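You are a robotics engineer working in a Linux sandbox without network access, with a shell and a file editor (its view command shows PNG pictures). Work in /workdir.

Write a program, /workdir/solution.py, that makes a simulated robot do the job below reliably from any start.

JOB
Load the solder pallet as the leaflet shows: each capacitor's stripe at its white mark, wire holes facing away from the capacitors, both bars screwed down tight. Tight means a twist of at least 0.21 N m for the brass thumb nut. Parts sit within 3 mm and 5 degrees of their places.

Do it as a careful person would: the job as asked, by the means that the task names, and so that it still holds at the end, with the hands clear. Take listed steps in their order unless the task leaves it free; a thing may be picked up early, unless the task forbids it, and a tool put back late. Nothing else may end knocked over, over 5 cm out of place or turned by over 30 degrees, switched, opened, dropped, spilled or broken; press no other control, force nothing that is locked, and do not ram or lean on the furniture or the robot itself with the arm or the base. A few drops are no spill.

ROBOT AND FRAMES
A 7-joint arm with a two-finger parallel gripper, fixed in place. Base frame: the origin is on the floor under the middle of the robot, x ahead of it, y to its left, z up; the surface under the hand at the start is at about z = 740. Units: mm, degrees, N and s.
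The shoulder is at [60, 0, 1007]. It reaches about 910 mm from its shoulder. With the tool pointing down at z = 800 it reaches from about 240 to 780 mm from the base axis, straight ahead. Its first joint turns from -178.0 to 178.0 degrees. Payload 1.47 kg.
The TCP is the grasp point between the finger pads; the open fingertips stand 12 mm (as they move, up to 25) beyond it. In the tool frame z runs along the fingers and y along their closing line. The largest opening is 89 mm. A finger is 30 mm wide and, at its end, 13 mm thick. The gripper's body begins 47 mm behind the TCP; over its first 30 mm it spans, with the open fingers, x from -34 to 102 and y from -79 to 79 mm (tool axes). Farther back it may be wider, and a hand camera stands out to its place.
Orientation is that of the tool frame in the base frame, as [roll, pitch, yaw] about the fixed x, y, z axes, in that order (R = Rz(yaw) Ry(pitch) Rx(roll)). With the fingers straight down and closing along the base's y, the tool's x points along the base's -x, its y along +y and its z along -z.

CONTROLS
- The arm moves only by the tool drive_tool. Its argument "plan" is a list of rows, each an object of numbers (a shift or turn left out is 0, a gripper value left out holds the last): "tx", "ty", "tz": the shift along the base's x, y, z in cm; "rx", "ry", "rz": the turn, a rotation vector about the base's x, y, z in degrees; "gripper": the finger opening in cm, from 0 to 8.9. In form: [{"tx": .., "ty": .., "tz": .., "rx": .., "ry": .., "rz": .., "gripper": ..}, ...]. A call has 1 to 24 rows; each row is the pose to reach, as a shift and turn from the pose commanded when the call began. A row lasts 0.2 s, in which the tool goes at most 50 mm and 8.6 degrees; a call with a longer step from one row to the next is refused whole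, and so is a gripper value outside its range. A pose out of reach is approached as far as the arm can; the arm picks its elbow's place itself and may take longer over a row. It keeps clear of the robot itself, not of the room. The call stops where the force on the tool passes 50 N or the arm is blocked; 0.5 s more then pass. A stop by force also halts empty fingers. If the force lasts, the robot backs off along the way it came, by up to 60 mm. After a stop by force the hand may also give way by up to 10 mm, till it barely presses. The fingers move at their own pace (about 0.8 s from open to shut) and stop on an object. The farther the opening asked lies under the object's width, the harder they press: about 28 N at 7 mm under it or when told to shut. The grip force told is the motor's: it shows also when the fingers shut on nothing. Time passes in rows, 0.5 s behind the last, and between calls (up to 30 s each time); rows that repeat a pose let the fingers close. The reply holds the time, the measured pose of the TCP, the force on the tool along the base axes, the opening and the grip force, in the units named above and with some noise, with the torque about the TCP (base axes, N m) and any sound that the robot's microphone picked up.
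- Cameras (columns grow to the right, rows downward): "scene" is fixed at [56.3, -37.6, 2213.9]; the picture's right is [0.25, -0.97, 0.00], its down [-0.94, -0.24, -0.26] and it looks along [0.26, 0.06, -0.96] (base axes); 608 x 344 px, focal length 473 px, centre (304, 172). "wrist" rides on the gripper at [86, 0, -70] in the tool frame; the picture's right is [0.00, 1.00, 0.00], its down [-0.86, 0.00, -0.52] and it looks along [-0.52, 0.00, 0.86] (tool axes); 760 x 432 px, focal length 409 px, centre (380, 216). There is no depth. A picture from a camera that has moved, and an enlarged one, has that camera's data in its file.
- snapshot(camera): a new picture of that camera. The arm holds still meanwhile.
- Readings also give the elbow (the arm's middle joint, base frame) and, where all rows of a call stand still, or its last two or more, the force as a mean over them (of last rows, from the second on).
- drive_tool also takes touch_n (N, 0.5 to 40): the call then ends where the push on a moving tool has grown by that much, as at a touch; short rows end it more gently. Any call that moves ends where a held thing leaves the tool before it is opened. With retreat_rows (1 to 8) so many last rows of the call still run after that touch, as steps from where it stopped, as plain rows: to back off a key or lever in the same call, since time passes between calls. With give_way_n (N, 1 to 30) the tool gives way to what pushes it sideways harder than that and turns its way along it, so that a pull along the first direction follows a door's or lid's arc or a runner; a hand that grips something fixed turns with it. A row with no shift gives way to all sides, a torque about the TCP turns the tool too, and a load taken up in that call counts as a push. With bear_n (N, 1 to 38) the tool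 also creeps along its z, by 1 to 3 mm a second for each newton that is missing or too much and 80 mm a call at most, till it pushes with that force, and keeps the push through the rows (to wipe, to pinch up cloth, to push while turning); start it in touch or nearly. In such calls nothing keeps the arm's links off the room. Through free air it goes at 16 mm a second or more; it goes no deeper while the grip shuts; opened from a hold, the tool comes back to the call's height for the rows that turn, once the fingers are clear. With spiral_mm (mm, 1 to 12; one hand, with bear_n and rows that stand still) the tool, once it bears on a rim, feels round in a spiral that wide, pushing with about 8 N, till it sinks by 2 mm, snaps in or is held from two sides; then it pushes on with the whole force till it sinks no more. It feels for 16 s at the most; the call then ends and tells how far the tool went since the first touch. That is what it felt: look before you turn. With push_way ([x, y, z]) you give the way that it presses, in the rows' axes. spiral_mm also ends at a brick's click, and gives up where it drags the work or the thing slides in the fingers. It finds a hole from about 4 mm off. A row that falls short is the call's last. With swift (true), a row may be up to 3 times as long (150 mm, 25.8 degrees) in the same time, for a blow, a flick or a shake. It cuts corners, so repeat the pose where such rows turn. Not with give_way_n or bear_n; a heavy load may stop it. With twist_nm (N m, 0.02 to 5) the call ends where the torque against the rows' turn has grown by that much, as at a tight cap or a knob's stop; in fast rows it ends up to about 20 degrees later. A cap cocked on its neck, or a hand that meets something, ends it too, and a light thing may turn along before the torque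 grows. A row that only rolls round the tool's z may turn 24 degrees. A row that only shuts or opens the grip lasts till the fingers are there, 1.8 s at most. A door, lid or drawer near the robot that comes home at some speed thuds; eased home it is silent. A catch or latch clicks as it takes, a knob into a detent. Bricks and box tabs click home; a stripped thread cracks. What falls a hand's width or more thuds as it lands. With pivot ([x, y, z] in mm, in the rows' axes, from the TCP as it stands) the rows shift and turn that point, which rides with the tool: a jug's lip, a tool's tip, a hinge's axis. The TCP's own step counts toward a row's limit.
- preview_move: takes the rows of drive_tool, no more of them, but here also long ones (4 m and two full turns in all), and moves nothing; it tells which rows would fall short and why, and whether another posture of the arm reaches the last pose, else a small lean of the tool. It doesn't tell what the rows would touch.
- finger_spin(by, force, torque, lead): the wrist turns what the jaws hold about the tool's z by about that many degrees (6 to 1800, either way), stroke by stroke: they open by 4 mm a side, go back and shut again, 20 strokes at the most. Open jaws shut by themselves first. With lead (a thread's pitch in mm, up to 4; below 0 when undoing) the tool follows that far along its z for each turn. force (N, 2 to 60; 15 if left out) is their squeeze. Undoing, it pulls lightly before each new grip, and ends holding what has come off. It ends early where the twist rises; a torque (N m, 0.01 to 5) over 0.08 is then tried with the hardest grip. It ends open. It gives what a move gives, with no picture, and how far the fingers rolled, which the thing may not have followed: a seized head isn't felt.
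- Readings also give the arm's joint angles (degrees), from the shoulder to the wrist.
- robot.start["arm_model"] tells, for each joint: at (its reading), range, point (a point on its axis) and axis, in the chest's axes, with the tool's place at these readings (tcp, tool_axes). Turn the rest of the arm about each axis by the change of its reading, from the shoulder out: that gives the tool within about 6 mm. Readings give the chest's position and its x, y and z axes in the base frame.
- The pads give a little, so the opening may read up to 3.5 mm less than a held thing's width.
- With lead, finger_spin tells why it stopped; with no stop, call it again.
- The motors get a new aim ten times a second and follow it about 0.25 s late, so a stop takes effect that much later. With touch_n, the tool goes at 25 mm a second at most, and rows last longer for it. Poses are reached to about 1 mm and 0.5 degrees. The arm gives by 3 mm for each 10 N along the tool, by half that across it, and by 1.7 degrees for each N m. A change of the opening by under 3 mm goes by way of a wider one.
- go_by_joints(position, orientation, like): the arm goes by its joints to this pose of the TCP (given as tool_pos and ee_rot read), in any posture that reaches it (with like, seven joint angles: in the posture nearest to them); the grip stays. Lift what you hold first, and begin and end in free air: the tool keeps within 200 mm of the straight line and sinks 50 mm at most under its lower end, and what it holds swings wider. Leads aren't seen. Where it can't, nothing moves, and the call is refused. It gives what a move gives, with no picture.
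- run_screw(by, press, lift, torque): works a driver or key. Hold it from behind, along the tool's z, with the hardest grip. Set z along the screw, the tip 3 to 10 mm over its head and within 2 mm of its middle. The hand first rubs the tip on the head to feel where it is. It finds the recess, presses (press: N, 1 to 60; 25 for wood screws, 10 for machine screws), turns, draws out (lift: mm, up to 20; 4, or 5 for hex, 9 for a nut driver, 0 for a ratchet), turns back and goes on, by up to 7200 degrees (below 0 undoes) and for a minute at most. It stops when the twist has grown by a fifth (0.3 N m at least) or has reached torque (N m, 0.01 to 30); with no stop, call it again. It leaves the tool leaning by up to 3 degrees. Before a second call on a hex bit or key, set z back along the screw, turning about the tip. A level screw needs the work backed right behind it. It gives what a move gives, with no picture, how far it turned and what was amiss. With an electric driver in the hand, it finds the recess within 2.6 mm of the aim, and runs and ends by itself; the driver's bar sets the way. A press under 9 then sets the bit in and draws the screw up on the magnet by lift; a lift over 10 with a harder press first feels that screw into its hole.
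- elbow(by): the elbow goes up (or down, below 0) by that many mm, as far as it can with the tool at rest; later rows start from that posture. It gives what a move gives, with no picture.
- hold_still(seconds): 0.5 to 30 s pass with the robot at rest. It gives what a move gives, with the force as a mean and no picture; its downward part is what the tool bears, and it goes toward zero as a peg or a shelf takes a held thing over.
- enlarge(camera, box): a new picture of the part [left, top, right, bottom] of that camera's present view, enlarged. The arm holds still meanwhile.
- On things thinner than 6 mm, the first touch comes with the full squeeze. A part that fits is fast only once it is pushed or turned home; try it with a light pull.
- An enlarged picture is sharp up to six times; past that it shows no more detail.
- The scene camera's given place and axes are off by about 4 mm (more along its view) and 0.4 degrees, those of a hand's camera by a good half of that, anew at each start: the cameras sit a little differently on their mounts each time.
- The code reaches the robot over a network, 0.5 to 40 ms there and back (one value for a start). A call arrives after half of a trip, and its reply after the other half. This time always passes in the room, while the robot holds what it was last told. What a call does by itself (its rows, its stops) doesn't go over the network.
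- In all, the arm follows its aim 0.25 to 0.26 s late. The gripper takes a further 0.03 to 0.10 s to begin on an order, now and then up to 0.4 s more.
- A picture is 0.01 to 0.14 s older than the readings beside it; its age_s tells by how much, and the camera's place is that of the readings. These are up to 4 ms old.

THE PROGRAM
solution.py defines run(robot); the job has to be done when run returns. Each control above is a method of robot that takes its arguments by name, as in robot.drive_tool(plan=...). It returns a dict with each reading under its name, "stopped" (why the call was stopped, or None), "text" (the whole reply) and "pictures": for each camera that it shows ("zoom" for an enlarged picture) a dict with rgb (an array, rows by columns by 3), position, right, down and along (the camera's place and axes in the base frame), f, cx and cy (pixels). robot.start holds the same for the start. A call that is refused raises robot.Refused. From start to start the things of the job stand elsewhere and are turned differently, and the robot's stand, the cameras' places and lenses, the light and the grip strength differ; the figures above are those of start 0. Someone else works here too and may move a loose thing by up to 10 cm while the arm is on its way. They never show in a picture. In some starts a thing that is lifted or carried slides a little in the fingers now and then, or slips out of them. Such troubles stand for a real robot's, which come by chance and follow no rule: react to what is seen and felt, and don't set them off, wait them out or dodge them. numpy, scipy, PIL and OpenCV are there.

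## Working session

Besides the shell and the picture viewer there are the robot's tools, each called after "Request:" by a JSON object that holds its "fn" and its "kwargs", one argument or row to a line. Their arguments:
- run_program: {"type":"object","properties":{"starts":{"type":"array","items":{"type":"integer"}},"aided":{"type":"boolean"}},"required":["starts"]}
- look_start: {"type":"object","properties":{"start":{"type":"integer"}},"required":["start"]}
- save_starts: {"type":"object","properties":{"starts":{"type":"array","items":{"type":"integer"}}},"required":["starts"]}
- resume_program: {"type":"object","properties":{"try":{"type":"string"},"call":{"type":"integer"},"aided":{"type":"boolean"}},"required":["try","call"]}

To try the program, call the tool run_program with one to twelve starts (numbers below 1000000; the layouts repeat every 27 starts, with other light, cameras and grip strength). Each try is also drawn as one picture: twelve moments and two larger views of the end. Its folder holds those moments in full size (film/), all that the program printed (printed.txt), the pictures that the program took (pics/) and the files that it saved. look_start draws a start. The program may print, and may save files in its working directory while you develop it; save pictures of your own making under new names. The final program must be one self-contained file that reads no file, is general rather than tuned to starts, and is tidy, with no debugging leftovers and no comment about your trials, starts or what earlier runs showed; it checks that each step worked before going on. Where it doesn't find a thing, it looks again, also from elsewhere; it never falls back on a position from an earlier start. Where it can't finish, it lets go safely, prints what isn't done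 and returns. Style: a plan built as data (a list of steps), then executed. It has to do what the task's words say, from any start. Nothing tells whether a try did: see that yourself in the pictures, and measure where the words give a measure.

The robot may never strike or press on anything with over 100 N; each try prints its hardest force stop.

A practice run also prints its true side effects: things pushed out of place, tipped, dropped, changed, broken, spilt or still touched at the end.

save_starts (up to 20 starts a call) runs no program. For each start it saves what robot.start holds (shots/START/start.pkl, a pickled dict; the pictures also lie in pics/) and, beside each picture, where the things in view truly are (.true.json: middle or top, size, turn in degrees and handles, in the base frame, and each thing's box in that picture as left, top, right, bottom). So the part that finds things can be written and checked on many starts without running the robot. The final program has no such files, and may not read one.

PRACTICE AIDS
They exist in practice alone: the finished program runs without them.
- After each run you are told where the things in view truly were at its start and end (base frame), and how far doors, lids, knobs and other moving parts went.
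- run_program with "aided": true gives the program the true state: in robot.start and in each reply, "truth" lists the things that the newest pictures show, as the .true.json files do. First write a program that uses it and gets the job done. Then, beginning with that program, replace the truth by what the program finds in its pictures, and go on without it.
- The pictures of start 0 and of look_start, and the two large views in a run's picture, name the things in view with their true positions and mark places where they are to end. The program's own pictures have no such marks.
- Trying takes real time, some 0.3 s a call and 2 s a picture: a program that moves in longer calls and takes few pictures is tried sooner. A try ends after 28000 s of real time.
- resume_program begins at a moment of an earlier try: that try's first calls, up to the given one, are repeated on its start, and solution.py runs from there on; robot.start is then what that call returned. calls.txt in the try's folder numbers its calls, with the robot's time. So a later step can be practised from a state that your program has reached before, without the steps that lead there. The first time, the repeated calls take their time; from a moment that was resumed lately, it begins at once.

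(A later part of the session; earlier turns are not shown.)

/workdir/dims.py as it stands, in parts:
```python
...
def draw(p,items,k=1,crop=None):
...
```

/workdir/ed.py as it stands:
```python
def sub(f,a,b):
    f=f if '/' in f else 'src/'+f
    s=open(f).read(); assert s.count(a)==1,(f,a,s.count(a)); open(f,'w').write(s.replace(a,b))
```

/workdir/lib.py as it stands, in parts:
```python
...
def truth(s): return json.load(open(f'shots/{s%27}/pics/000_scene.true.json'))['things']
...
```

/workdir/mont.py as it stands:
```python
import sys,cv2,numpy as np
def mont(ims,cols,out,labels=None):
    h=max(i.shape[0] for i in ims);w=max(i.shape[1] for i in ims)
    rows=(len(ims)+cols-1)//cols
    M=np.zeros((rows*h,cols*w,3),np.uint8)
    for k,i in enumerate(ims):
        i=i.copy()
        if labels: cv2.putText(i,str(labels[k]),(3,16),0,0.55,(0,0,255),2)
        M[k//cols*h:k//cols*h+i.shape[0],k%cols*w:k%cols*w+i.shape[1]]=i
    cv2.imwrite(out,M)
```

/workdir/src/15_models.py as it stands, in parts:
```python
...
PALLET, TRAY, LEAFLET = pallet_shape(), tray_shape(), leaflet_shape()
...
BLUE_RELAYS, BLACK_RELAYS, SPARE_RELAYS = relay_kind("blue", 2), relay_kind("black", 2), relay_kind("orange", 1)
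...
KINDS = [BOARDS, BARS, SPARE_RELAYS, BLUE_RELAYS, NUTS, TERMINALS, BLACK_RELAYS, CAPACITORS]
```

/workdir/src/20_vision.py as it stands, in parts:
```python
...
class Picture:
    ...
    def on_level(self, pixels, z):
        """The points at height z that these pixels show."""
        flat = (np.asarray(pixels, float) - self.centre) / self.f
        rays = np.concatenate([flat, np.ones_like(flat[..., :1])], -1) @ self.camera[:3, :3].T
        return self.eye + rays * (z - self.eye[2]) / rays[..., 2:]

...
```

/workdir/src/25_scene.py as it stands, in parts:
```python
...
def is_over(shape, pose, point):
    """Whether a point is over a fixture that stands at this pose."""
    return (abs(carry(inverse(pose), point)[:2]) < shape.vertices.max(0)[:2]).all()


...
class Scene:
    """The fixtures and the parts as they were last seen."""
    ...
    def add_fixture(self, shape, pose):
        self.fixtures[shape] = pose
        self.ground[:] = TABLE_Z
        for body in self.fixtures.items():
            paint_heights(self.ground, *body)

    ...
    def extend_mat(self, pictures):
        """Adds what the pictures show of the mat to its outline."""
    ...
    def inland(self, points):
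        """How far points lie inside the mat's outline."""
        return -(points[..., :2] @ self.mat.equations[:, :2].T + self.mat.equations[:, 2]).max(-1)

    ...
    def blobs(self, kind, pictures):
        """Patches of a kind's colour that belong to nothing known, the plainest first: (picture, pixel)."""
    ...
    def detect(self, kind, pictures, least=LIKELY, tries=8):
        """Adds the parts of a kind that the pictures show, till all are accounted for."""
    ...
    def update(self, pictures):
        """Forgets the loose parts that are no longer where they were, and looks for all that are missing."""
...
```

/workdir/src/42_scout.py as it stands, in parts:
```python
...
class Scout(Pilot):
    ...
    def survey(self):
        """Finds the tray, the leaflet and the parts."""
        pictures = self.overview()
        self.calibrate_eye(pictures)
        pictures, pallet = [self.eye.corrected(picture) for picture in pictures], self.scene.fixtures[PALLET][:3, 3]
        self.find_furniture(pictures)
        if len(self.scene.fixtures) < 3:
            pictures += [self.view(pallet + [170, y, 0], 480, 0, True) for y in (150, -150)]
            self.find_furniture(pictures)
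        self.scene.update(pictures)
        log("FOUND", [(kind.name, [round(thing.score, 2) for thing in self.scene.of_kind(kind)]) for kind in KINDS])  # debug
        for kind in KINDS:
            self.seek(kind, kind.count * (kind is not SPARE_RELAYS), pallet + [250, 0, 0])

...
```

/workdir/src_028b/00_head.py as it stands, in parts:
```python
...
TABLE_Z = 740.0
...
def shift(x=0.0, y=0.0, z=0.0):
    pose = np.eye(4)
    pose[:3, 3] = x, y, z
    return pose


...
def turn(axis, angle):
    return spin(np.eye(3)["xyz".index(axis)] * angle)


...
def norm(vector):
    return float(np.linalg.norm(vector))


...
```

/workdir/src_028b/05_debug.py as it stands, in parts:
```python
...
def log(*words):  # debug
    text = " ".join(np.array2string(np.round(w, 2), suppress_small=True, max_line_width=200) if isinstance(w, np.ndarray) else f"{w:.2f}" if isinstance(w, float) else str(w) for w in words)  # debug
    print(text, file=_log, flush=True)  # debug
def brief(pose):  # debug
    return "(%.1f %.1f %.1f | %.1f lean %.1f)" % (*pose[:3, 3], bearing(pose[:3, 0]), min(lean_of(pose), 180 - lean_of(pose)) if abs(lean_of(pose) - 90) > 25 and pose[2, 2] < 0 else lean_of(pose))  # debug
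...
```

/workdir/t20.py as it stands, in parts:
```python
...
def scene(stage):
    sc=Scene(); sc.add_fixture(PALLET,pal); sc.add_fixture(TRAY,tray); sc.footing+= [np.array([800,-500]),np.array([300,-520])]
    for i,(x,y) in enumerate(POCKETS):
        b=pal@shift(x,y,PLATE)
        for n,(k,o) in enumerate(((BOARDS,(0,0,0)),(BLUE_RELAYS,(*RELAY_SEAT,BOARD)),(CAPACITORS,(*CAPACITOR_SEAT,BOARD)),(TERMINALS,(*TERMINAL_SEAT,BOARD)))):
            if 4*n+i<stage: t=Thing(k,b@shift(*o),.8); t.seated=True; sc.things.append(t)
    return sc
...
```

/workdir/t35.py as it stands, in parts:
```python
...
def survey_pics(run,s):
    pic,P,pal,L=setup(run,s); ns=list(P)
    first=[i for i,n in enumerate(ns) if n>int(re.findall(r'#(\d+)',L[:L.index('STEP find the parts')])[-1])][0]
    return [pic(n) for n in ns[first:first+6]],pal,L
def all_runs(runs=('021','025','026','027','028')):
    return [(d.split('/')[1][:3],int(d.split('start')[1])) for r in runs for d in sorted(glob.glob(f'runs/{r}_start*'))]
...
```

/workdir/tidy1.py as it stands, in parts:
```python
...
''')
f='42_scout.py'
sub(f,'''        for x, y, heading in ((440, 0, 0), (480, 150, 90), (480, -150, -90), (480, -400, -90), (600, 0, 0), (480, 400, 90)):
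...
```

```bash
cd /workdir && cat src/25_scene.py; cat src/17_colour.py
```

```text
# ---------------------------------------------------------------- what lies where

SURE, AMID_CLUTTER, LIKELY, FAINT = 0.45, 0.38, 0.27, 0.14  # of a score
CLEAR, FIRM = 0.75, 0.52  # of the edges' agreement
BORDER = 18.0  # the table round its mat
MAP_CORNER, MAP_SIZE = np.array([50, -850]), (1100, 1700)


class Thing:
    def __init__(self, kind, pose, score):
        self.kind, self.pose, self.score = kind, pose, score
        self.seated = self.studied = self.laid = False  # laid: set down on its side on purpose
        self.failures, self.tried = 0, []  # the tool poses from which it was to be taken

    @property
    def middle(self):
        return carry(self.pose, self.kind.shape.middle)

    @property
    def sure(self):
        return self.seated or self.studied or self.score >= SURE


def paint_heights(heights, shape, pose, up_to=np.inf):
    """Raises a map of heights (1 mm cells) to the upper side of a thing, or of its lower solids."""
    for solid, planes in zip(shape.solids, shape.planes):
        if solid[:, 2].max() > up_to:
            continue
        cells = carry(pose, solid)[:, :2] - MAP_CORNER
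        low, high = (np.clip(corner, 0, MAP_SIZE).astype(int) for corner in (cells.min(0), cells.max(0) + 2))
        x, y = np.mgrid[low[0]:high[0], low[1]:high[1]] + MAP_CORNER[:, None, None]
        top, bottom = np.full(x.shape, 2000.0), np.zeros(x.shape)
        for a, b, c, d in planes @ inverse(pose):
            level = (0.4 - d - a * x - b * y) / (c if abs(c) > 1e-6 else 1e-6)
            top, bottom = (np.minimum(top, level), bottom) if c >= -1e-6 else (top, np.maximum(bottom, level))
        region = heights[low[0]:high[0], low[1]:high[1]]
        np.maximum(region, np.where(top >= bottom, top - 0.4, 0), out=region, casting="unsafe")


def heights_at(heights, points):
    cells = np.rint(np.asarray(points)[..., :2] - MAP_CORNER).astype(int).clip(0, np.array(MAP_SIZE) - 1)
    return heights[cells[..., 0], cells[..., 1]]


def resting(shape, rest, yaw, point):
    """The pose in which a thing lies in this way with its middle over a point of the floor."""
    pose = turn("z", yaw) @ rest
    return shift(*(point - [*carry(pose, shape.middle)[:2], carry(pose, shape.vertices)[:, 2].min()])) @ pose


def look_alikes(kind, pose):
    """A pose, and those in which the part would look nearly the same, on the same floor."""
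    poses = [pose @ shift(*kind.shape.middle) @ like @ shift(*-kind.shape.middle) for like in (UPRIGHT, *kind.likes)]
    lowest = [carry(other, kind.shape.vertices)[:, 2].min() for other in poses]
    return [shift(z=lowest[0] - low) @ other for other, low in zip(poses, lowest)]


def is_over(shape, pose, point):
    """Whether a point is over a fixture that stands at this pose."""
    return (abs(carry(inverse(pose), point)[:2]) < shape.vertices.max(0)[:2]).all()


def best_of(found):
    return max(found, key=lambda item: item[0], default=(0.0, None))


def fit_nearby(shape, pose, picture, others):
    """Fits a board or the pallet round its known pose, and more widely if that is not clear: (agreement, pose)."""
    def fitted(start):
        seen = refine(shape, start, [picture], (1.5, 1.5, 0, 0, 0, 0.7), reach=1.8, others=others)
        return edge_agreement(shape, seen, [picture], others), seen

    fits = [fitted(pose)]
    if fits[0][0] < CLEAR:
        turns = [pose @ turn("z", angle) for angle in range(-3, 4)]
        fits += [fitted(fitted(start)[1]) for _, start in search(shape, turns, picture, 12, 0.8, others, keep=3)]
    return best_of(fits)


class Scene:
    """The fixtures and the parts as they were last seen."""

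    def __init__(self):
        self.fixtures = {}
        self.things = []
        self.mat = None  # the outline of as much of the table's mat as has been seen
        self.mirages = []  # kinds and places of what turned out to be nothing
        self.ground = np.full(MAP_SIZE, TABLE_Z, np.float32)

    def of_kind(self, kind):
        return [thing for thing in self.things if thing.kind is kind]

    def known(self, kind):
        """How many parts of a kind are known for sure."""
        return sum(thing.sure for thing in self.of_kind(kind))

    def bodies(self, near=None, without=None):
        things = [thing for thing in self.things if near is None or norm(thing.middle - near) < 190]
        return [*self.fixtures.items(), *((thing.kind.shape, thing.pose) for thing in things if thing is not without)]

    def heights(self, without=None):
        heights = self.ground.copy()
        for shape, pose in self.bodies(without=without)[len(self.fixtures):]:
            paint_heights(heights, shape, pose)
        return heights

    def add_fixture(self, shape, pose):
        self.fixtures[shape] = pose
        self.ground[:] = TABLE_Z
        for body in self.fixtures.items():
            paint_heights(self.ground, *body)

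    def shift_fixture(self, shape, pose):
        """Notes a new pose of the pallet or the tray, and takes along what is on it."""
        old = self.fixtures[shape]
        for thing in self.things:
            if is_over(shape, old, thing.middle):
                thing.pose = pose @ inverse(old) @ thing.pose
        self.add_fixture(shape, pose)

    def extend_mat(self, pictures):
        """Adds what the pictures show of the mat to its outline."""
        pallet = carry(self.fixtures[PALLET], PALLET.vertices)[:, :2]
        points = [self.mat.points[self.mat.vertices] if self.mat else pallet]
        for picture in pictures:
            like = likeness(picture.rgb[::3, ::3], "mat", picture.grey)
            like = cv2.morphologyEx(like, cv2.MORPH_OPEN, np.ones((7, 7)))
            points.append(picture.on_level(3 * np.argwhere(like > 0.5)[:, ::-1], TABLE_Z)[:, :2])
        self.mat = ConvexHull(np.vstack(points))

    def inland(self, points):
        """How far points lie inside the mat's outline."""
        return -(points[..., :2] @ self.mat.equations[:, :2].T + self.mat.equations[:, 2]).max(-1)

    def drawn_inland(self, point, depth):
        """The point, moved as far as it takes to lie so deep inside the mat's outline."""
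        for *normal, offset in self.mat.equations:
            point = point - max(0, depth + point[:2] @ normal + offset) * np.append(normal, 0)
        return point

    def find_fixture(self, shape, pictures, yaws):
        """The best fit of a large thing anywhere in the pictures: (score, pose)."""
        others, found, fits = [body for body in self.fixtures.items() if body[0] is not shape], [], []
        for picture in pictures:
            for column in (0.25, 0.5, 0.75):
                middle = picture.on_level(np.array(picture.rgb.shape[1::-1]) * [column, 0.45], TABLE_Z)
                poses = [shift(*middle) @ turn("z", yaw) for yaw in yaws]
                found += [(*item, picture) for item in search(shape, poses, picture, 150, 3.5, others)]
        for _, pose, picture in sorted(found, key=lambda item: -item[0])[:8]:
            for radius, grain in ((50, 3), (12, 1.5)):
                poses = [pose @ turn("z", step * grain / 2) for step in range(-3, 4)]
                pose = best_of([(-9, pose), *search(shape, poses, picture, radius, grain, others)])[1]
            pose = refine(shape, pose, pictures, reach=4, others=others)
            taken = np.vstack([SHOULDER, *(carry(other, body.spots) for body, other in others)]) * [1, 1, 0]
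            if not shape.hides(carry(inverse(pose), taken), np.array([0, 0, 1e5])).any():
                fits.append((score_of(shape, pose, pictures, others), pose))
        return best_of(fits)

    def floors_near(self, point, radius):
        """The heights of the larger level surfaces round a point."""
        levels = np.rint(heights_at(self.ground, point + patch(0, 0, 2 * radius, 2 * radius, 0, 9, 9)))
        floors = [float(level) for level in np.unique(levels[levels < TABLE_Z + 14]) if (levels == level).mean() > 0.15]
        return [floor for floor in floors if not any(0 < other - floor < 3 for other in floors)] or [TABLE_Z]

    def fit(self, kind, rests, picture, pixel, radius, pictures, without=None):
        """The best fit of a part that shows near a pixel and lies in one of these ways: (score, pose)."""
        shape, fits = kind.shape, []
        point = picture.on_level(pixel, TABLE_Z + 20)
        others = self.bodies(point, without)
        step = 280 / np.linalg.norm(shape.vertices - shape.middle, axis=1).max()
        for floor in self.floors_near(point, 18):
            spot = picture.on_level(pixel, floor + 1.4 * shape.middle[2]) * [1, 1, 0] + floor * UP
            for rest in rests:
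                period = kind.period if abs(rest[2, 2]) > 0.5 else 360
                poses = [resting(shape, rest, yaw, spot) for yaw in np.arange(0, period or 1, step)]
                for _, pose in search(shape, poses, picture, radius, 1.3, others, keep=3):
                    pose = refine(shape, pose, pictures, reach=2.5, others=others)
                    afloat = abs(np.median(heights_at(self.ground, carry(pose, shape.points))) - floor) > 3
                    in_view = max(np.mean(picture.shows(carry(pose, shape.spots), others)) for picture in pictures)
                    trust = (0.8 if afloat else 1) * min(1, in_view / 0.6)
                    fits.append((trust * score_of(shape, pose, pictures, others), pose))
        return best_of(fits)

    def identify(self, kind, picture, pixel, radius, pictures, without=None):
        """Fits a part upright, and failing that lying or leaning."""
        best = self.fit(kind, kind.rests[:1], picture, pixel, radius, pictures, without)
        if best[0] < SURE:
            score, pose = self.fit(kind, kind.rests[1:], picture, pixel, radius, pictures, without)
            best = best_of([best, (0.85 * score, pose)])
        return best

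    def blobs(self, kind, pictures):
        """Patches of a kind's colour that belong to nothing known, the plainest first: (picture, pixel)."""
        found = []
        for picture in pictures:
            size = np.array(picture.rgb.shape[1::-1])
            sigma = 0.6 * kind.blob * picture.scale(picture.on_level(size / 2, TABLE_Z + 20))
            like = likeness(picture.rgb, kind.colour, picture.grey) * picture.clear_of(self.bodies())
            cell = int(sigma / 4) + 1
            like = cv2.blur(like, (cell, cell))[::cell, ::cell]
            centre, surround = (cv2.GaussianBlur(like, (0, 0), width * sigma / cell) for width in (1, 2.5))
            heat = centre - 0.8 * surround
            for row, column in np.argwhere((heat >= cv2.dilate(heat, np.ones((11, 11)))) & (heat > 0.06)):
                pixel = np.array([column, row]) * cell
                point = picture.on_level(pixel, TABLE_Z + 20)
                if self.inland(point) > -BORDER - kind.blob and norm(point - SHOULDER) < 1000:
                    whole = picture.shows(point + circle(0, 0, kind.blob + 18, 0, 8)).mean()
                    found.append((heat[row, column] * whole ** 2, picture, pixel))
        return [item[1:] for item in sorted(found, key=lambda item: -item[0])]

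    def add(self, thing):
        """Notes a part, unless a better known one fills that room already."""
        rivals = [other for other in self.things
                  if norm(other.middle - thing.middle) < (40 if other.kind is thing.kind is BOARDS else 11)]
        if not any(other.seated or other.score >= thing.score for other in rivals):
            self.things = [other for other in self.things if other not in rivals] + [thing]

    def detect(self, kind, pictures, least=LIKELY, tries=8):
        """Adds the parts of a kind that the pictures show, till all are accounted for."""
        reach = 130 if kind is BARS else kind.blob + 4
        for picture, pixel in self.blobs(kind, pictures):
            if tries == 0 or self.known(kind) >= kind.count:
                break
            point = picture.on_level(pixel, TABLE_Z + 20)
            mistaken = sum(other is kind and norm(place - point) < 20 for other, place in self.mirages) > 1
            known = kind is BOARDS and any(board.sure and norm(board.middle - point) < 65
                                           for board in self.of_kind(kind))
            if picture.clear_of(self.bodies())[pixel[1], pixel[0]] and not mistaken and not known:
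                showing = [other for other in pictures if other is picture or other.shows(point[None])[0]]
                score, pose = self.identify(kind, picture, pixel, reach, showing)
                log("  blob", kind.name, point[:2].round(), score, brief(pose) if pose is not None else "")  # debug
                if score >= least and self.inland(carry(pose, kind.shape.middle)) > -BORDER:
                    self.add(Thing(kind, pose, score))
                tries -= score < SURE
        ranking = sorted(self.of_kind(kind), key=lambda thing: (thing.seated, thing.sure, thing.score), reverse=True)
        self.things = [thing for thing in self.things if thing not in ranking[kind.count:]]

    def update(self, pictures):
        """Forgets the loose parts that are no longer where they were, and looks for all that are missing."""
        self.extend_mat(pictures)
        for thing in [thing for thing in self.things if not thing.seated]:
            shape, others = thing.kind.shape, self.bodies(thing.middle, thing)
            spots = carry(thing.pose, shape.spots)
            showing = [picture for picture in pictures if picture.shows(spots, others).mean() > 0.8]
            if showing:
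                pose = refine(shape, thing.pose, showing, others=others)
                if score_of(shape, pose, showing, others) < max(0.7 * LIKELY, 0.5 * thing.score):
                    log("  gone", thing.kind.name, brief(thing.pose))  # debug
                    self.things.remove(thing)
        for kind in KINDS:
            if len(self.of_kind(kind)) < kind.count:
                self.detect(kind, pictures)

    def follow(self, shape, pictures):
        """Finds the pallet or the tray anew if it has been shifted."""
        old = self.fixtures[shape]
        loads = [thing for thing in self.things if is_over(shape, old, thing.middle)]

        def loads_at(pose):
            return [(thing.kind.shape, pose @ inverse(old) @ thing.pose) for thing in loads]

        def fitted(pose, reach):
            pose = refine(shape, pose, showing, reach=reach, others=loads_at(pose))
            return edge_agreement(shape, pose, showing, loads_at(pose)), pose

        showing = [picture for picture in pictures if len(picture.edges_of(shape, old, loads_at(old))[0]) > 200]
        if not showing:
            return
        edges, pose = fitted(old, 2)
        log("  follow", shape is PALLET, edges, (pose - old)[:2, 3], turn_between(old, pose)[2])  # debug
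        if edges < CLEAR:
            turns = [old @ turn("z", angle) for angle in np.arange(-15, 15.1, 1.5)]
            starts = [start for picture, radius in product(showing, (15, 110))
                      for _, start in search(shape, turns, picture, radius, 2, keep=2)]
            edges, pose = best_of([(edges, pose), *(fitted(fitted(start, 4)[1], 2) for start in starts)])
            log("  FOLLOW", edges, pose is not None and ((pose - old)[:2, 3], turn_between(old, pose)[2]))  # debug
        if edges >= FIRM and abs(carry(pose, shape.vertices) - carry(old, shape.vertices)).max() > 1.5:
            self.shift_fixture(shape, pose)

    def confirm(self, thing, pictures):
        """Fits a part closely round its known pose and each that looks like it: (score, pose), the best first."""
        shape, others = thing.kind.shape, self.bodies(thing.middle, thing)

        def fitted(start):
            pose = refine(shape, refine(shape, start, pictures, others=others), pictures, reach=1.0, others=others)
            return score_of(shape, pose, pictures, others), pose

        def fit_round(pose):
            angles = (0, -4, 4, -9, 9) if thing.kind.period else (0,)
            turns = [turned_about(pose, thing.middle, angle * UP) for angle in angles]
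            starts = [start for _, start in search(shape, turns, pictures[0], 7, 0.7, others)]
            return best_of(map(fitted, [pose, *starts]))

        return sorted(map(fit_round, look_alikes(thing.kind, thing.pose)), key=lambda item: -item[0])

    def fit_leaning(self, thing, pictures, fits):
        """Adds fits of a part that lies in any way at all: on what is under it, then round the best middle so far."""
        shape, heights, picture = thing.kind.shape, self.heights(thing), pictures[-1]
        others = self.bodies(thing.middle, thing)

        def laid(pose):
            for _ in range(3):
                points, middle = carry(pose, shape.points), carry(pose, shape.middle)
                level = middle[2] + (heights_at(heights, points) - points[:, 2]).clip(None, 15).max()
                pose = shift(*picture.on_level(picture.project(middle), level) - middle) @ pose
            return pose

        def fitted(pose):
            for reach in (5, 2.5, 1.2):
                pose = refine(shape, pose, pictures, FREE, reach=reach, others=others)
            return score_of(shape, pose, pictures, others), pose

        turns = [turn("z", yaw) @ turn("x", lean) @ turn("z", roll) @ shift(*-shape.middle)
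                 for lean in (range(10, 180, 20) if shape.points.max() < 50 else (4, 10, 20))
                 for yaw in np.linspace(0, 360, int(4 + 16 * np.sin(np.radians(lean))), endpoint=False)
                 for roll in np.arange(0, thing.kind.period or 1, 22.5)]
        starts = [laid(shift(*thing.middle) @ pose) for pose in turns]
        fits += [fitted(laid(pose)) for _, pose in search(shape, starts, picture, 18, 1.5, others, keep=10)]
        if best_of(fits)[0] < 0.6:
            starts = shift(*carry(best_of(fits)[1], shape.middle)) @ np.array(turns)
            votes = np.sum([[score for score, _ in slide(shape, starts, view, 3, 1.2, others)] for view in pictures], 0)
            fits += map(fitted, starts[np.argsort(-votes)[:14]])

    def study(self, thing, pictures):
        """Tries every way in which a part may lie, on pictures from several sides: (score, pose)."""
        kind, pixel, others = thing.kind, pictures[-1].project(thing.middle), self.bodies(thing.middle, thing)
        at_rest = self.fit(kind, kind.rests, pictures[-1], pixel, 18, pictures, thing)
        best = best_of([*self.confirm(thing, pictures), at_rest])
        free = refine(kind.shape, best[1], pictures, FREE, reach=3, others=others)
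        fits = [(score_of(kind.shape, free, pictures, others), free)]
        if best[0] < 0.6:
            self.fit_leaning(thing, pictures, fits)
        for pose in look_alikes(kind, best_of(fits)[1])[1:]:
            pose = refine(kind.shape, pose, pictures, FREE, others=others)
            fits.append((score_of(kind.shape, pose, pictures, others), pose))
        score, pose = best_of(fits)
        log("  study", kind.name, best[0], brief(best[1]), "free", score, brief(pose))  # debug
        thing.studied = True
        return best_of([best, (score - 0.05, pose)])


# ---------------------------------------------------------------- pictures and matching

# Hue, saturation and brightness of each colour, as (none, full, full, none); the pallet's brightness is 1.
ANY = (-999, -998, 998, 999)
COLOURS = {
    "grey": (ANY, (-2, -1, 0.25, 0.35), (0.5, 0.7, 1.4, 1.7)),
    "pale": (ANY, (-2, -1, 0.17, 0.25), (0.9, 1.25, 98, 99)),
    "metal": (ANY, (-2, -1, 0.17, 0.25), (0.5, 0.8, 98, 99)),
    "plain": (ANY, (-2, -1, 0.22, 0.33), ANY),
    "dark": (ANY, ANY, (-2, -1, 0.7, 1.0)),
    "black": (ANY, (-2, -1, 0.22, 0.35), (-2, -1, 0.75, 1.15)),
    "red": ((-25, -12, 12, 20), (0.3, 0.5, 2, 3), (0.3, 0.5, 98, 99)),
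    "maroon": ((-45, -25, 22, 36), (0.07, 0.17, 0.6, 0.75), (-2, -1, 1.2, 1.7)),
    "orange": ((10, 17, 31, 37), (0.35, 0.5, 2, 3), (0.5, 0.9, 98, 99)),
    "yellow": ((26, 34, 62, 75), (0.3, 0.5, 2, 3), ANY),
    "lime": ((85, 100, 136, 144), (0.24, 0.35, 2, 3), ANY),
    "lit lime": ((85, 100, 136, 144), (0.24, 0.35, 2, 3), (0.8, 1.25, 98, 99)),
    "green": ((85, 100, 160, 180), (0.1, 0.28, 2, 3), ANY),
    "mat": ((178, 188, 210, 218), (0.11, 0.17, 0.36, 0.46), (0.5, 0.7, 98, 99)),
    "blue": ((206, 214, 240, 260), (0.17, 0.36, 2, 3), ANY),
}


def likeness(rgb, colour, grey):
    """How much each pixel looks like a colour, 0 to 1; grey is the pallet's colour in this light."""
    balanced = (rgb * np.array([1.04, 1.0, 0.88]) / grey).astype(np.float32)
    hsv = cv2.cvtColor(balanced.reshape(1, -1, 3), cv2.COLOR_RGB2HSV).reshape(rgb.shape)
    hsv[..., 0] = (hsv[..., 0] + 60) % 360 - 60
    return np.prod([np.interp(hsv[..., i], bounds, (0, 1, 1, 0)) for i, bounds in enumerate(COLOURS[colour])],
                   axis=0, dtype=np.float32)
```

```bash
cd /workdir && cat lv.py && python lv.py 029 192 14 16 19 && grep -n "blob black" runs/029_start192/log.txt | tail -12 | cut -c1-160; cat t36.py; cat lib.py
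```

```text
# helpers to load the pictures of a run by call number
from lib import *
import re
def pics_of(d):
    fs=sorted(glob.glob(f'{d}/pics/*.png'),key=lambda f:int(f.split('/')[-1].split('_')[0]))[2:]
    ns=[int(l.split()[0][1:]) for l in open(d+'/log.txt') if l.startswith('   #') and (' snapshot ' in l or ' enlarge ' in l)]
    return dict(zip(ns,fs))
def show(d,ns,cols=3,w=640,out='view/a.png'):
    P=pics_of(d); mont([cv2.resize(cv2.imread(P[n]),(w,w*432//760),interpolation=cv2.INTER_AREA) for n in ns],cols,out,ns)
if __name__=='__main__':
    d=f'runs/{sys.argv[1]}_start{sys.argv[2]}'; ns=[int(a) for a in sys.argv[3:]]
    if not ns: print(list(pics_of(d)))
    else: show(d,ns,3 if len(ns)!=4 else 2,560 if len(ns)>2 else 760)
385:  blob black relay [560. -63.] 0.20 (538.3 -70.4 751.0 | 96.9 lean 0.0)
386:  blob black relay [ 539. -202.] 0.13 (540.2 -197.2 764.8 | -93.0 lean 90.0)
387:  blob black relay [ 537. -202.] 0.13 (540.2 -197.3 764.8 | -93.2 lean 90.0)
392:  blob black relay [ 279. -128.] 0.44 (281.7 -99.8 740.0 | 179.7 lean 0.0)
393:  blob black relay [281. -78.] 0.44 (281.7 -97.0 740.0 | -0.4 lean 0.0)
394:  blob black relay [279. -79.] 0.44 (281.8 -94.5 740.0 | 179.7 lean 0.0)
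395:  blob black relay [383. -66.] 0.20 (390.3 -63.9 751.0 | -1.8 lean 0.0)
396:  blob black relay [441. -70.] 0.21 (447.3 -72.9 751.0 | 90.0 lean 0.0)
397:  blob black relay [560. -63.] 0.20 (538.3 -70.4 751.0 | 96.9 lean 0.0)
398:  blob black relay [ 539. -202.] 0.13 (540.2 -197.2 764.8 | -93.0 lean 90.0)
399:  blob black relay [ 537. -202.] 0.13 (540.2 -197.3 764.8 | -93.2 lean 90.0)
422:  blob black relay [331. 460.] 0.77 (326.4 473.6 740.0 | 176.8 lean 0.0)
# offline survey with the mat outline
from t35 import *
ims=[];labs=[]
for run,s in all_runs()[int(sys.argv[1])::2]:
    ps,pal,L=survey_pics(run,s); sc=Scene(); sc.add_fixture(PALLET,pal); t=time.time()
    for flag,shape in (('True',TRAY),('False',LEAFLET)):
        m=re.findall(r'fixture '+flag+r' \S+ \((.*?)\| (\S+)',L)[-1]; sc.add_fixture(shape,shift(*map(float,m[0].split()))@turn('z',float(m[1])))
    sc.update(ps); h=sc.mat.points[sc.mat.vertices]-pal[:2,3]
    o='%s %d mat %s %s %.0fs'%(run,s,h.min(0).round(),h.max(0).round(),time.time()-t)
    for k in KINDS:
        sco=[round(t.score,2) for t in sc.of_kind(k)]
        if len(sco)<k.count or min(sco)<SURE: o+=f' | {k.name} {sco}'
    for t in truth(s):
        d=min(norm(np.array(t['centre'])-th.middle) for th in sc.things)
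        if d>6 and max(t['size'])<250: o+=f" | miss {t['name']} {t['centre']} {d:.0f}"
    o+=' least inland %.0f'%min(sc.inland(t.middle) for t in sc.things)
    room=Room(sc.heights()); o+=' spots '+str([tuple(int(v) for v in p[:2]) for p,c in free_spots(sc,room,BOARDS)][:3])
    print(o,flush=True)
import numpy as np,cv2,json,glob,sys,time
__name__,_n='__offline__',__name__
for f in sorted(glob.glob('src/*.py')): exec(compile(open(f).read(),f,'exec'))
__name__=_n
from mont import mont
MOUNT=np.eye(4); MOUNT[:3,:3]=np.array([[0,1,0],[-.855,0,-.518],[-.518,0,.855]]).T; MOUNT[:3,3]=[85.5,0,-70]
def load(f,X=np.eye(4),gap=88.5,grey=None):
    d=json.load(open(f[:-4]+'.json')); d['rgb']=cv2.imread(f)[:,:,::-1]
    p=Picture(d,np.eye(4),gap); p.camera=p.told@X; p.name=f
    p.tool=p.told@inverse(MOUNT)
    if grey is not None: p.grey=grey
    return p
def draw(p,items,k=1,crop=None,r=14):
    im=cv2.imread(p.name) if hasattr(p,'name') else p.rgb[:,:,::-1].astype(np.uint8)
    im=cv2.resize(im,None,fx=k,fy=k,interpolation=cv2.INTER_CUBIC); al=[np.zeros((0,2))]
    for sh,T in items:
        P,_=p.edges_of(sh,T); uv=(p.project(P)+.5)*k-.5; al.append(uv)
        for u,v in uv: cv2.circle(im,(int(u*16),int(v*16)),r,(255,0,255),-1,cv2.LINE_AA,4)
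    if crop and len(np.vstack(al)):
        al=np.vstack(al); a=np.maximum(al.min(0)-crop,0).astype(int); b=(al.max(0)+crop).astype(int); im=im[a[1]:b[1],a[0]:b[0]]
    return im
def truth(s): return json.load(open(f'shots/{s%27}/pics/000_scene.true.json'))['things']
STARTS=(0,1,3,6,7,15,17,22,24,37,40,48)
def files(s,kind='wrist',run='009'): return sorted(glob.glob(f'runs/{run}_start{s}/pics/*{kind}.png'))
def agreement(*a): return edge_agreement(*a),colour_agreement(*a)
```

View /workdir/view/a.png

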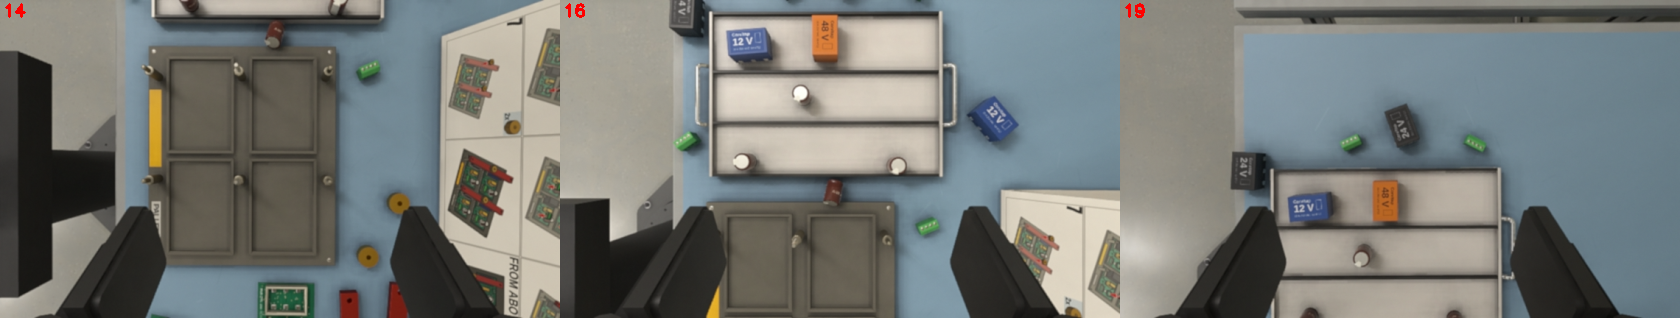

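```bash
cd /workdir && cat t35.py && grep -n "def clear_of" -A14 src/20_vision.py && grep -n "Kind(" -A2 src/15_models.py | cut -c1-160
```

```text
from t9 import *
import lib; lib.log=lambda *a:None
def survey_pics(run,s):
    pic,P,pal,L=setup(run,s); ns=list(P)
    first=[i for i,n in enumerate(ns) if n>int(re.findall(r'#(\d+)',L[:L.index('STEP find the parts')])[-1])][0]
    return [pic(n) for n in ns[first:first+6]],pal,L
def all_runs(runs=('021','025','026','027','028')):
    return [(d.split('/')[1][:3],int(d.split('start')[1])) for r in runs for d in sorted(glob.glob(f'runs/{r}_start*'))]
if __name__=='__main__':
  ims=[];labs=[]
  for run,s in all_runs():
    ps,pal,L=survey_pics(run,s)
    def hsv(pts):
        out=[]
        for p in ps:
            ok=p.shows(pts); 
            if ok.any(): out.append(p.colours_at(p.project(pts[ok])))
        c=np.vstack(out); b=(c*np.array([1.04,1,.88])/ps[0].grey).astype(np.float32)
        return cv2.cvtColor(b[None],cv2.COLOR_RGB2HSV)[0]
    a=hsv(patch(pal[0,3]+100,pal[1,3]-400,200,300,740,20,20)); b=hsv(patch(pal[0,3]-260,pal[1,3],100,900,740,10,40))
    f=lambda a:' '.join('%.0f-%.0f'%tuple(np.percentile(a[:,i]*k,(25,75))) for i,k in enumerate((1,100,100)))
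    print(run,s,'mat',f(a),'| off',f(b),'| bluish off %.3f'%np.mean((abs(b[:,0]-203)<20)&(b[:,1]>.12)))
    if s in (138,114,132,121):
        im=np.zeros((400,700,3),np.uint8); u,v=np.meshgrid(np.arange(700),np.arange(400)); pts=np.stack([900-2*v,750-2*u,740+0*u],-1).astype(float)
        for p in ps:
            ok=p.shows(pts.reshape(-1,3)).reshape(u.shape); im[ok]=p.colours_at(p.project(pts))[ok][:,::-1]
        ims.append(im); labs.append(str(s))
  mont(ims,2,'view/a.png',labs)
52:    def clear_of(self, others):
53-        """A mask of the picture without the fingers and the other things."""
54-        mask = np.ones(self.rgb.shape[:2], np.float32)
55-        for shape, pose in [(self.fingers, self.tool), *others]:
56-            for solid in (solid for solid in shape.solids if solid[:, 2].max() > shape.deck):
57-                pixels = self.project(carry(pose, solid)).clip(-2e4, 2e4)
58-                cv2.fillConvexPoly(mask, cv2.convexHull(np.rint(pixels).astype(np.int32)), 0)
59-        return cv2.erode(mask, np.ones((3, 3)))
60-
61-    def colours_at(self, pixels):
62-        pixels = np.asarray(pixels, np.float32)
63-        flat = pixels.reshape(len(pixels), -1, 2)
64-        values = cv2.remap(self.rgb, flat, None, cv2.INTER_LINEAR, borderMode=cv2.BORDER_REPLICATE)
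65-        return values.reshape(*pixels.shape[:-1], 3)
66-
163:    return Kind(f"{colour} relay", relay_shape(colour), count, colour, 16, 180,
164-                [UPRIGHT, turn("y", 90), turn("x", 90), OVERTURNED], [(0, 32), (90, 50), (None, 30)], (0, 0, 14),
165-                [turn("y", angle) for angle in (90, 180, 270)])
--
168:BOARDS = Kind("board", board_shape(), 4, "green", 36, 360, [UPRIGHT], [(90, 26.2), (0, 18)], (3, 0, 13))
169-BLUE_RELAYS, BLACK_RELAYS, SPARE_RELAYS = relay_kind("blue", 2), relay_kind("black", 2), relay_kind("orange", 1)
170:CAPACITORS = Kind("capacitor", capacitor_shape(), 4, "maroon", 10, 0, [UPRIGHT, turn("x", 90), OVERTURNED],
171-                  [*((angle, 22) for angle in range(0, 180, 15)), (None, 30)], (0, 0, 15), [OVERTURNED])
172:TERMINALS = Kind("terminal block", terminal_shape(), 4, "lit lime", 8, 360,
173-                 [UPRIGHT, turn("x", -90), turn("x", 90), turn("y", 90), turn("y", -90), OVERTURNED],
174-                 [(0, 26), (90, 14), (None, 20)], (0, 0, 10), [turn(axis, 180) for axis in "xyz"])
175:BARS = Kind("bar", bar_shape(), 2, "red", 11, 180, [UPRIGHT, turn("y", 90)], [(0, 24), (None, 12)], (0, 0, 4.5))
176:NUTS = Kind("thumb nut", nut_shape(), 2, "yellow", 12, 0, [UPRIGHT, OVERTURNED, turn("x", 90)],
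177-            [*((angle, 27.4) for angle in range(0, 180, 15)), (None, 18.3)], (0, 0, 9), [OVERTURNED])
178-KINDS = [BOARDS, BARS, SPARE_RELAYS, BLUE_RELAYS, NUTS, TERMINALS, BLACK_RELAYS, CAPACITORS]
```

```bash
cd /workdir && export OMP_NUM_THREADS=1 OPENBLAS_NUM_THREADS=1 && cat > t45.py <<'E'
# rank of the true blobs of black relays / capacitors in the survey
from t35 import *
for run,s in [r for r in all_runs(('021','025','026','027','028','029')) if r[1]%27 in (3,) or r[0]=='029'][int(sys.argv[1])::2]:
    ps,pal,L=survey_pics(run,s); sc=Scene(); sc.add_fixture(PALLET,pal); t=time.time()
    for flag,shape in (('True',TRAY),('False',LEAFLET)):
        m=re.findall(r'fixture '+flag+r' \S+ \((.*?)\| (\S+)',L)[-1]; sc.add_fixture(shape,shift(*map(float,m[0].split()))@turn('z',float(m[1])))
    sc.extend_mat(ps)
    for k in KINDS[:6]: sc.detect(k,ps)
    bl=sc.blobs(BLACK_RELAYS,ps)
    tr=[np.array(t['centre']) for t in truth(s) if t['name'].startswith('black')]
    o=''
    for p,px in bl[:24]:
        pt=p.on_level(px,TABLE_Z+20); d=[norm((pt-c)[:2]) for c in tr]
        o+=(' T%d'%np.argmin(d) if d and min(d)<30 else ' out' if sc.inland(pt)<0 else ' pal' if is_over(PALLET,pal,pt) else ' x')
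    print(run,s,s%27,len(bl),o,flush=True)
E
(python t45.py 0 > /tmp/a0 2>&1 &) ; python t45.py 1 > /tmp/a1 2>&1; sleep 15; cat /tmp/a0 /tmp/a1
```

```text
021 111 3 130  T1 out out out pal x x T0 pal x pal x pal pal pal x x pal pal pal pal pal pal pal
027 165 3 138  T1 T1 out out out T0 x pal x x pal pal pal T0 x x x pal pal pal pal pal pal pal
029 187 25 139  T1 T1 T0 T0 T0 T1 out out out pal pal pal x x x pal pal pal pal pal pal pal pal x
029 189 0 141  T1 T1 T1 T0 T1 out out out out x pal x pal pal T0 pal pal x pal pal pal pal pal pal
029 191 2 161  T1 T1 T0 T0 out x x out x x out pal x pal x pal pal x pal pal pal pal pal x
029 197 8 135  T0 T0 out out out x T1 x pal x x pal pal pal pal pal x out T1 pal pal x pal pal
029 200 11 142  T1 T1 T0 T0 out out out pal x x x x x pal pal pal pal pal pal pal pal x x pal
029 206 17 154  T1 T0 x out out x x pal pal x x pal out pal pal pal pal pal pal out x x pal pal
026 138 3 121  T1 out out out T1 T0 T0 out pal x x pal pal pal x x pal pal pal pal pal out pal x
029 179 17 157  T1 T0 out out x x pal x x pal pal pal pal pal out pal pal x pal pal pal pal x pal
029 188 26 148  T0 T1 T1 out out out pal pal pal pal pal x x pal pal pal pal pal pal pal pal pal x x
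029 190 1 154  T0 T1 out out T1 x x pal out pal x x pal pal out pal out pal pal pal pal pal pal pal
029 192 3 127  T1 T1 out out out x pal x pal pal pal x pal pal pal x T0 pal x pal pal pal x pal
029 198 9 143  T0 out T1 out out pal x pal pal x pal pal pal pal pal pal pal pal pal x pal pal x x
029 201 12 152  T0 T1 out out out x pal pal pal pal x x pal pal pal pal pal pal pal pal pal pal pal pal
```

```bash
cd /workdir && export OMP_NUM_THREADS=1 OPENBLAS_NUM_THREADS=1 && cp -r src src_029 && python - <<'E'
from ed import sub
sub('25_scene.py','''    def update(self, pictures):
        """Forgets''','''    def update(self, pictures, tries=12):
        """Forgets''')
sub('25_scene.py','''                self.detect(kind, pictures)
''','''                self.detect(kind, pictures, tries=tries)
''')
sub('42_scout.py','''        self.scene.update(pictures)
        log("FOUND"''','''        self.scene.update(pictures, tries=30)
        log("FOUND"''')
E
sed -i 's/sc.update(ps); h=/sc.update(ps,30); h=/; s/for run,s in all_runs()\[/for run,s in all_runs(("027","028","029"))[/' t36.py
(python t36.py 0 > /tmp/a0 2>&1 &) ; python t36.py 1 > /tmp/a1 2>&1; sleep 20; cat /tmp/a0 /tmp/a1 | sed 's/ spots.*//' | cut -c1-200
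```

```text
027 140 mat [-165. -595.] [448. 594.] 8s | capacitor [0.67, 0.59, 0.64, 0.35] least inland 17
027 143 mat [-164. -593.] [447. 595.] 5s least inland 27
027 147 mat [-164. -594.] [449. 593.] 7s least inland 9
027 150 mat [-165. -593.] [444. 595.] 7s least inland 32
027 158 mat [-168. -594.] [448. 592.] 19s | terminal block [0.75, 0.37, 0.77, 0.76] | capacitor [0.63, 0.66, 0.71, 0.44] least inland 18
027 163 mat [-165. -594.] [444. 595.] 11s | capacitor [0.63, 0.4, 0.61, 0.66] least inland -0
028 158 mat [-164. -594.] [451. 594.] 9s | capacitor [0.63, 0.69, 0.65, 0.42] least inland 18
028 167 mat [-165. -593.] [447. 592.] 6s least inland 17
028 169 mat [-165. -595.] [439. 594.] 8s least inland 4
028 177 mat [-165. -594.] [441. 594.] 26s | terminal block [0.43, 0.67, 0.73, 0.65] | capacitor [0.54, 0.55, 0.49, 0.39] | miss terminal block [422.0, 283.0, 747.0] 6 least inland 33
028 182 mat [-165. -595.] [447. 592.] 7s | capacitor [0.57, 0.69, 0.73, 0.35] least inland 5
028 185 mat [-165. -594.] [451. 592.] 7s least inland 18
029 179 mat [-165. -593.] [438. 594.] 7s least inland 3
029 188 mat [-165. -595.] [445. 594.] 6s least inland -6
029 190 mat [-165. -594.] [448. 595.] 7s | capacitor [0.54, 0.54, 0.61, 0.36] least inland 0
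027 141 mat [-165. -595.] [445. 593.] 6s least inland -2
027 145 mat [-164. -593.] [451. 595.] 6s least inland 1
027 148 mat [-164. -593.] [450. 593.] 6s least inland -4
027 152 mat [-164. -592.] [445. 595.] 6s least inland 1
027 160 mat [-164. -594.] [452. 595.] 12s | miss black power relay [544.0, 417.0, 767.0] 7 least inland -0
027 165 mat [-164. -595.] [443. 594.] 10s | capacitor [0.39, 0.76, 0.7, 0.74] | miss capacitor [522.0, 233.0, 756.0] 9 least inland 11
028 166 mat [-165. -594.] [446. 593.] 10s least inland 19
028 168 mat [-163. -594.] [446. 595.] 6s least inland -4
028 172 mat [-165. -592.] [439. 593.] 9s | capacitor [0.37, 0.58, 0.58, 0.58] least inland 2
028 179 mat [-165. -595.] [436. 595.] 8s least inland 2
028 184 mat [-165. -593.] [443. 595.] 10s | capacitor [0.34, 0.66, 0.6, 0.61] | miss capacitor [579.0, 137.0, 755.0] 8 least inland 6
028 186 mat [-165. -593.] [441. 594.] 7s least inland 12
029 187 mat [-165. -593.] [434. 593.] 7s | miss black power relay [544.0, 417.0, 767.0] 9 least inland 0
029 189 mat [-165. -595.] [444. 593.] 7s least inland 3
029 191 mat [-165. -594.] [450. 594.] 7s least inland 63
029 197 mat [-165. -595.] [447. 595.] 7s | miss black power relay [776.0, 367.0, 755.0] 139 least inland 28
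029 200 mat [-165. -595.] [442. 594.] 7s least inland 1
029 206 mat [-164. -594.] [448. 594.] 6s least inland 2
```

```bash
cd /workdir && tail -3 /tmp/a0 | sed 's/ spots.*//' | cut -c1-200; grep -n "black relay" runs/029_start197/log.txt | cut -c1-170 | head -30;  grep -n "black relay" runs/029_start187/log.txt | cut -c1-170 | head -20
```

```text
029 188 mat [-165. -595.] [445. 594.] 6s least inland -6
029 190 mat [-165. -594.] [448. 595.] 7s | capacitor [0.54, 0.54, 0.61, 0.36] least inland 0
029 192 mat [-164. -595.] [449. 594.] 21s | capacitor [0.39, 0.54, 0.55, 0.55] | miss capacitor [522.0, 233.0, 756.0] 10 least inland 11
46:  blob black relay [499. 312.] 0.78 (496.8 332.1 752.0 | 0.5 lean 0.0)
47:  blob black relay [765. 366.] 0.75 (775.7 367.2 740.0 | 90.1 lean 0.0)
52:FOUND [('board', [0.89, 0.91, 0.88, 0.89]), ('bar', [0.93, 0.72]), ('orange relay', [0.88]), ('blue relay', [0.9, 0.84]), ('thumb nut', [0.77, 0.81]), ('terminal block
271:STEP put a black relay on the near left board cpu 36.30
275:  examine black relay 0.82 (496.5 332.0 752.0 | -0.1 lean 0.0) free 0.00 (496.5 332.0 751.7 | -0.2 lean 0.4) rival 0.49
302:  examine black relay 0.72 (471.4 76.6 752.6 | -89.8 lean 0.0) free -0.00 (471.5 76.4 752.6 | -89.9 lean 0.6) rival 0.44
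304:STEP put a black relay on the near right board cpu 37.96
311:  examine black relay 0.93 (776.2 366.9 740.0 | 90.2 lean 0.0) free 0.02 (776.3 366.9 739.8 | 90.2 lean 0.3) rival 0.71
337:  examine black relay 0.93 (539.4 -280.7 740.0 | -149.9 lean 0.0) free 0.00 (539.6 -280.6 739.7 | -150.0 lean 0.1) rival 0.62
377:  examine black relay 0.79 (471.5 -59.9 752.6 | -89.8 lean 0.0) free -0.01 (471.6 -60.1 752.4 | -89.9 lean 0.5) rival 0.48
707:  examine black relay 0.94 (471.7 76.1 752.6 | -89.9 lean 0.0) free 0.00 (471.9 76.3 752.6 | -89.6 lean 0.5) rival 0.59
712:  examine black relay 0.94 (470.8 -60.8 752.6 | -90.0 lean 0.0) free 0.00 (470.9 -60.7 752.7 | -89.7 lean 0.4) rival 0.57
47:  blob black relay [544. 396.] 0.54 (541.6 408.7 752.0 | 169.5 lean 0.0)
48:  blob black relay [380. 333.] 0.78 (374.8 348.9 752.0 | 148.7 lean 0.0)
54:FOUND [('board', [0.89, 0.86, 0.85, 0.85]), ('bar', [0.86, 0.84]), ('orange relay', [0.91]), ('blue relay', [0.78, 0.81]), ('thumb nut', [0.74, 0.75]), ('terminal bloc
357:STEP put a black relay on the near left board cpu 52.71
361:  examine black relay 0.62 (374.7 349.5 752.0 | 148.9 lean 0.0) free 0.01 (374.8 349.3 751.4 | 149.2 lean 1.4) rival 0.38
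386:  examine black relay 0.94 (370.5 175.7 752.6 | -89.0 lean 0.0) free 0.00 (370.6 175.6 752.5 | -88.9 lean 0.4) rival 0.57
388:STEP put a black relay on the near right board cpu 54.42
392:  examine black relay 0.91 (543.8 416.6 752.0 | 169.9 lean 0.0) free 0.01 (543.9 416.8 751.7 | 170.1 lean 0.4) rival 0.59
421:  examine black relay 0.76 (371.6 39.2 752.6 | -89.4 lean 0.0) free 0.01 (371.8 38.9 752.3 | -89.6 lean 1.6) rival 0.48
770:  examine black relay 0.92 (371.1 175.8 752.6 | -89.2 lean 0.0) free 0.01 (371.2 175.5 752.2 | -89.2 lean 0.3) rival 0.57
775:  examine black relay 0.92 (371.3 38.7 752.6 | -89.2 lean 0.0) free 0.01 (371.5 38.5 752.2 | -89.0 lean 0.4) rival 0.57
```

```bash
cd /workdir && export OMP_NUM_THREADS=1 OPENBLAS_NUM_THREADS=1 && cat > t46.py <<'E'
from t35 import *
run,s=sys.argv[1],int(sys.argv[2])
ps,pal,L=survey_pics(run,s); sc=Scene(); sc.add_fixture(PALLET,pal); t=time.time()
for flag,shape in (('True',TRAY),('False',LEAFLET)):
    m=re.findall(r'fixture '+flag+r' \S+ \((.*?)\| (\S+)',L)[-1]; sc.add_fixture(shape,shift(*map(float,m[0].split()))@turn('z',float(m[1])))
lib.log=print
sc.update(ps,30)
print([(t.kind.name,round(t.score,2),brief(t.pose)) for t in sc.things if t.kind is BLACK_RELAYS])
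print(re.findall(r'fixture .*',L))
E
python t46.py 029 197 | grep -i "black\|fixture"
```

```text
  blob black relay [499. 312.] 0.7844065507748126 (496.8 332.2 752.0 | 0.3 lean 0.0)
  blob black relay [344. -55.] 0.4908900736046469 (327.8 -38.0 740.0 | 95.1 lean 0.0)
  blob black relay [342. -49.] 0.5536498846393573 (323.7 -38.4 740.0 | 95.2 lean 0.0)
  blob black relay [342.   1.] 0.5297823241720365 (326.2 4.5 740.0 | 78.6 lean 0.0)
  blob black relay [ 435. -518.] 0.49178142663217594 (419.8 -509.6 740.0 | 71.1 lean 0.0)
[('black relay', 0.78, '(496.8 332.2 752.0 | 0.3 lean 0.0)'), ('black relay', 0.49, '(419.8 -509.6 740.0 | 71.1 lean 0.0)')]
['fixture True 0.76 (558.9 263.0 740.0 | -90.2 lean 0.0)', 'fixture False 0.67 (830.6 -11.6 740.0 | -88.2 lean 0.0)']
```

```bash
cd /workdir && export OMP_NUM_THREADS=1 OPENBLAS_NUM_THREADS=1 && cat >> t46.py <<'E'
th=[t for t in sc.things if t.kind is BLACK_RELAYS]
mont([draw(p,[(t.kind.shape,t.pose) for t in th]) for p in ps],3,'view/a.png',list(range(6)))
print(ps[0].grey)
E
python t46.py 029 197 | tail -1; head -8 runs/029_start197/log.txt | cut -c1-150
```

```text
[122.07 117.26  98.81]
STEP find the pallet cpu 0.66
   #1 5.40 drive_tool 24  (408.0 -19.5 1106.8 | -24.0 lean 27.4) gap 88.60 F [-0.1, 0.4, 0.3] q [ -4 -48  -1 142   2  58  17]   
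   #2 7.10 drive_tool 6  (403.6 -1.0 1116.8 | -0.2 lean 31.0) gap 88.60 F [-0.1, -0.4, 0.9] q [  3 -51  -2 144  -2  56   2]   
   #3 None snapshot 0  (403.6 -1.0 1116.8 | -0.2 lean 31.0) gap 88.60 F None q [0]   
pallet (529.4 -30.5 740.0 | -90.4 lean 0.0) 0.83 [122.07 117.26  98.81]
STEP find the parts cpu 3.45
   #4 14.30 drive_tool 19  (577.7 -414.9 1055.4 | -89.8 lean 31.1) gap 88.60 F [0.8, -0.6, 0.7] q [-23  24 -10  79 -25  62  67]   
   #5 None snapshot 0  (577.7 -414.9 1055.4 | -89.8 lean 31.1) gap 88.60 F None q [0]   
```

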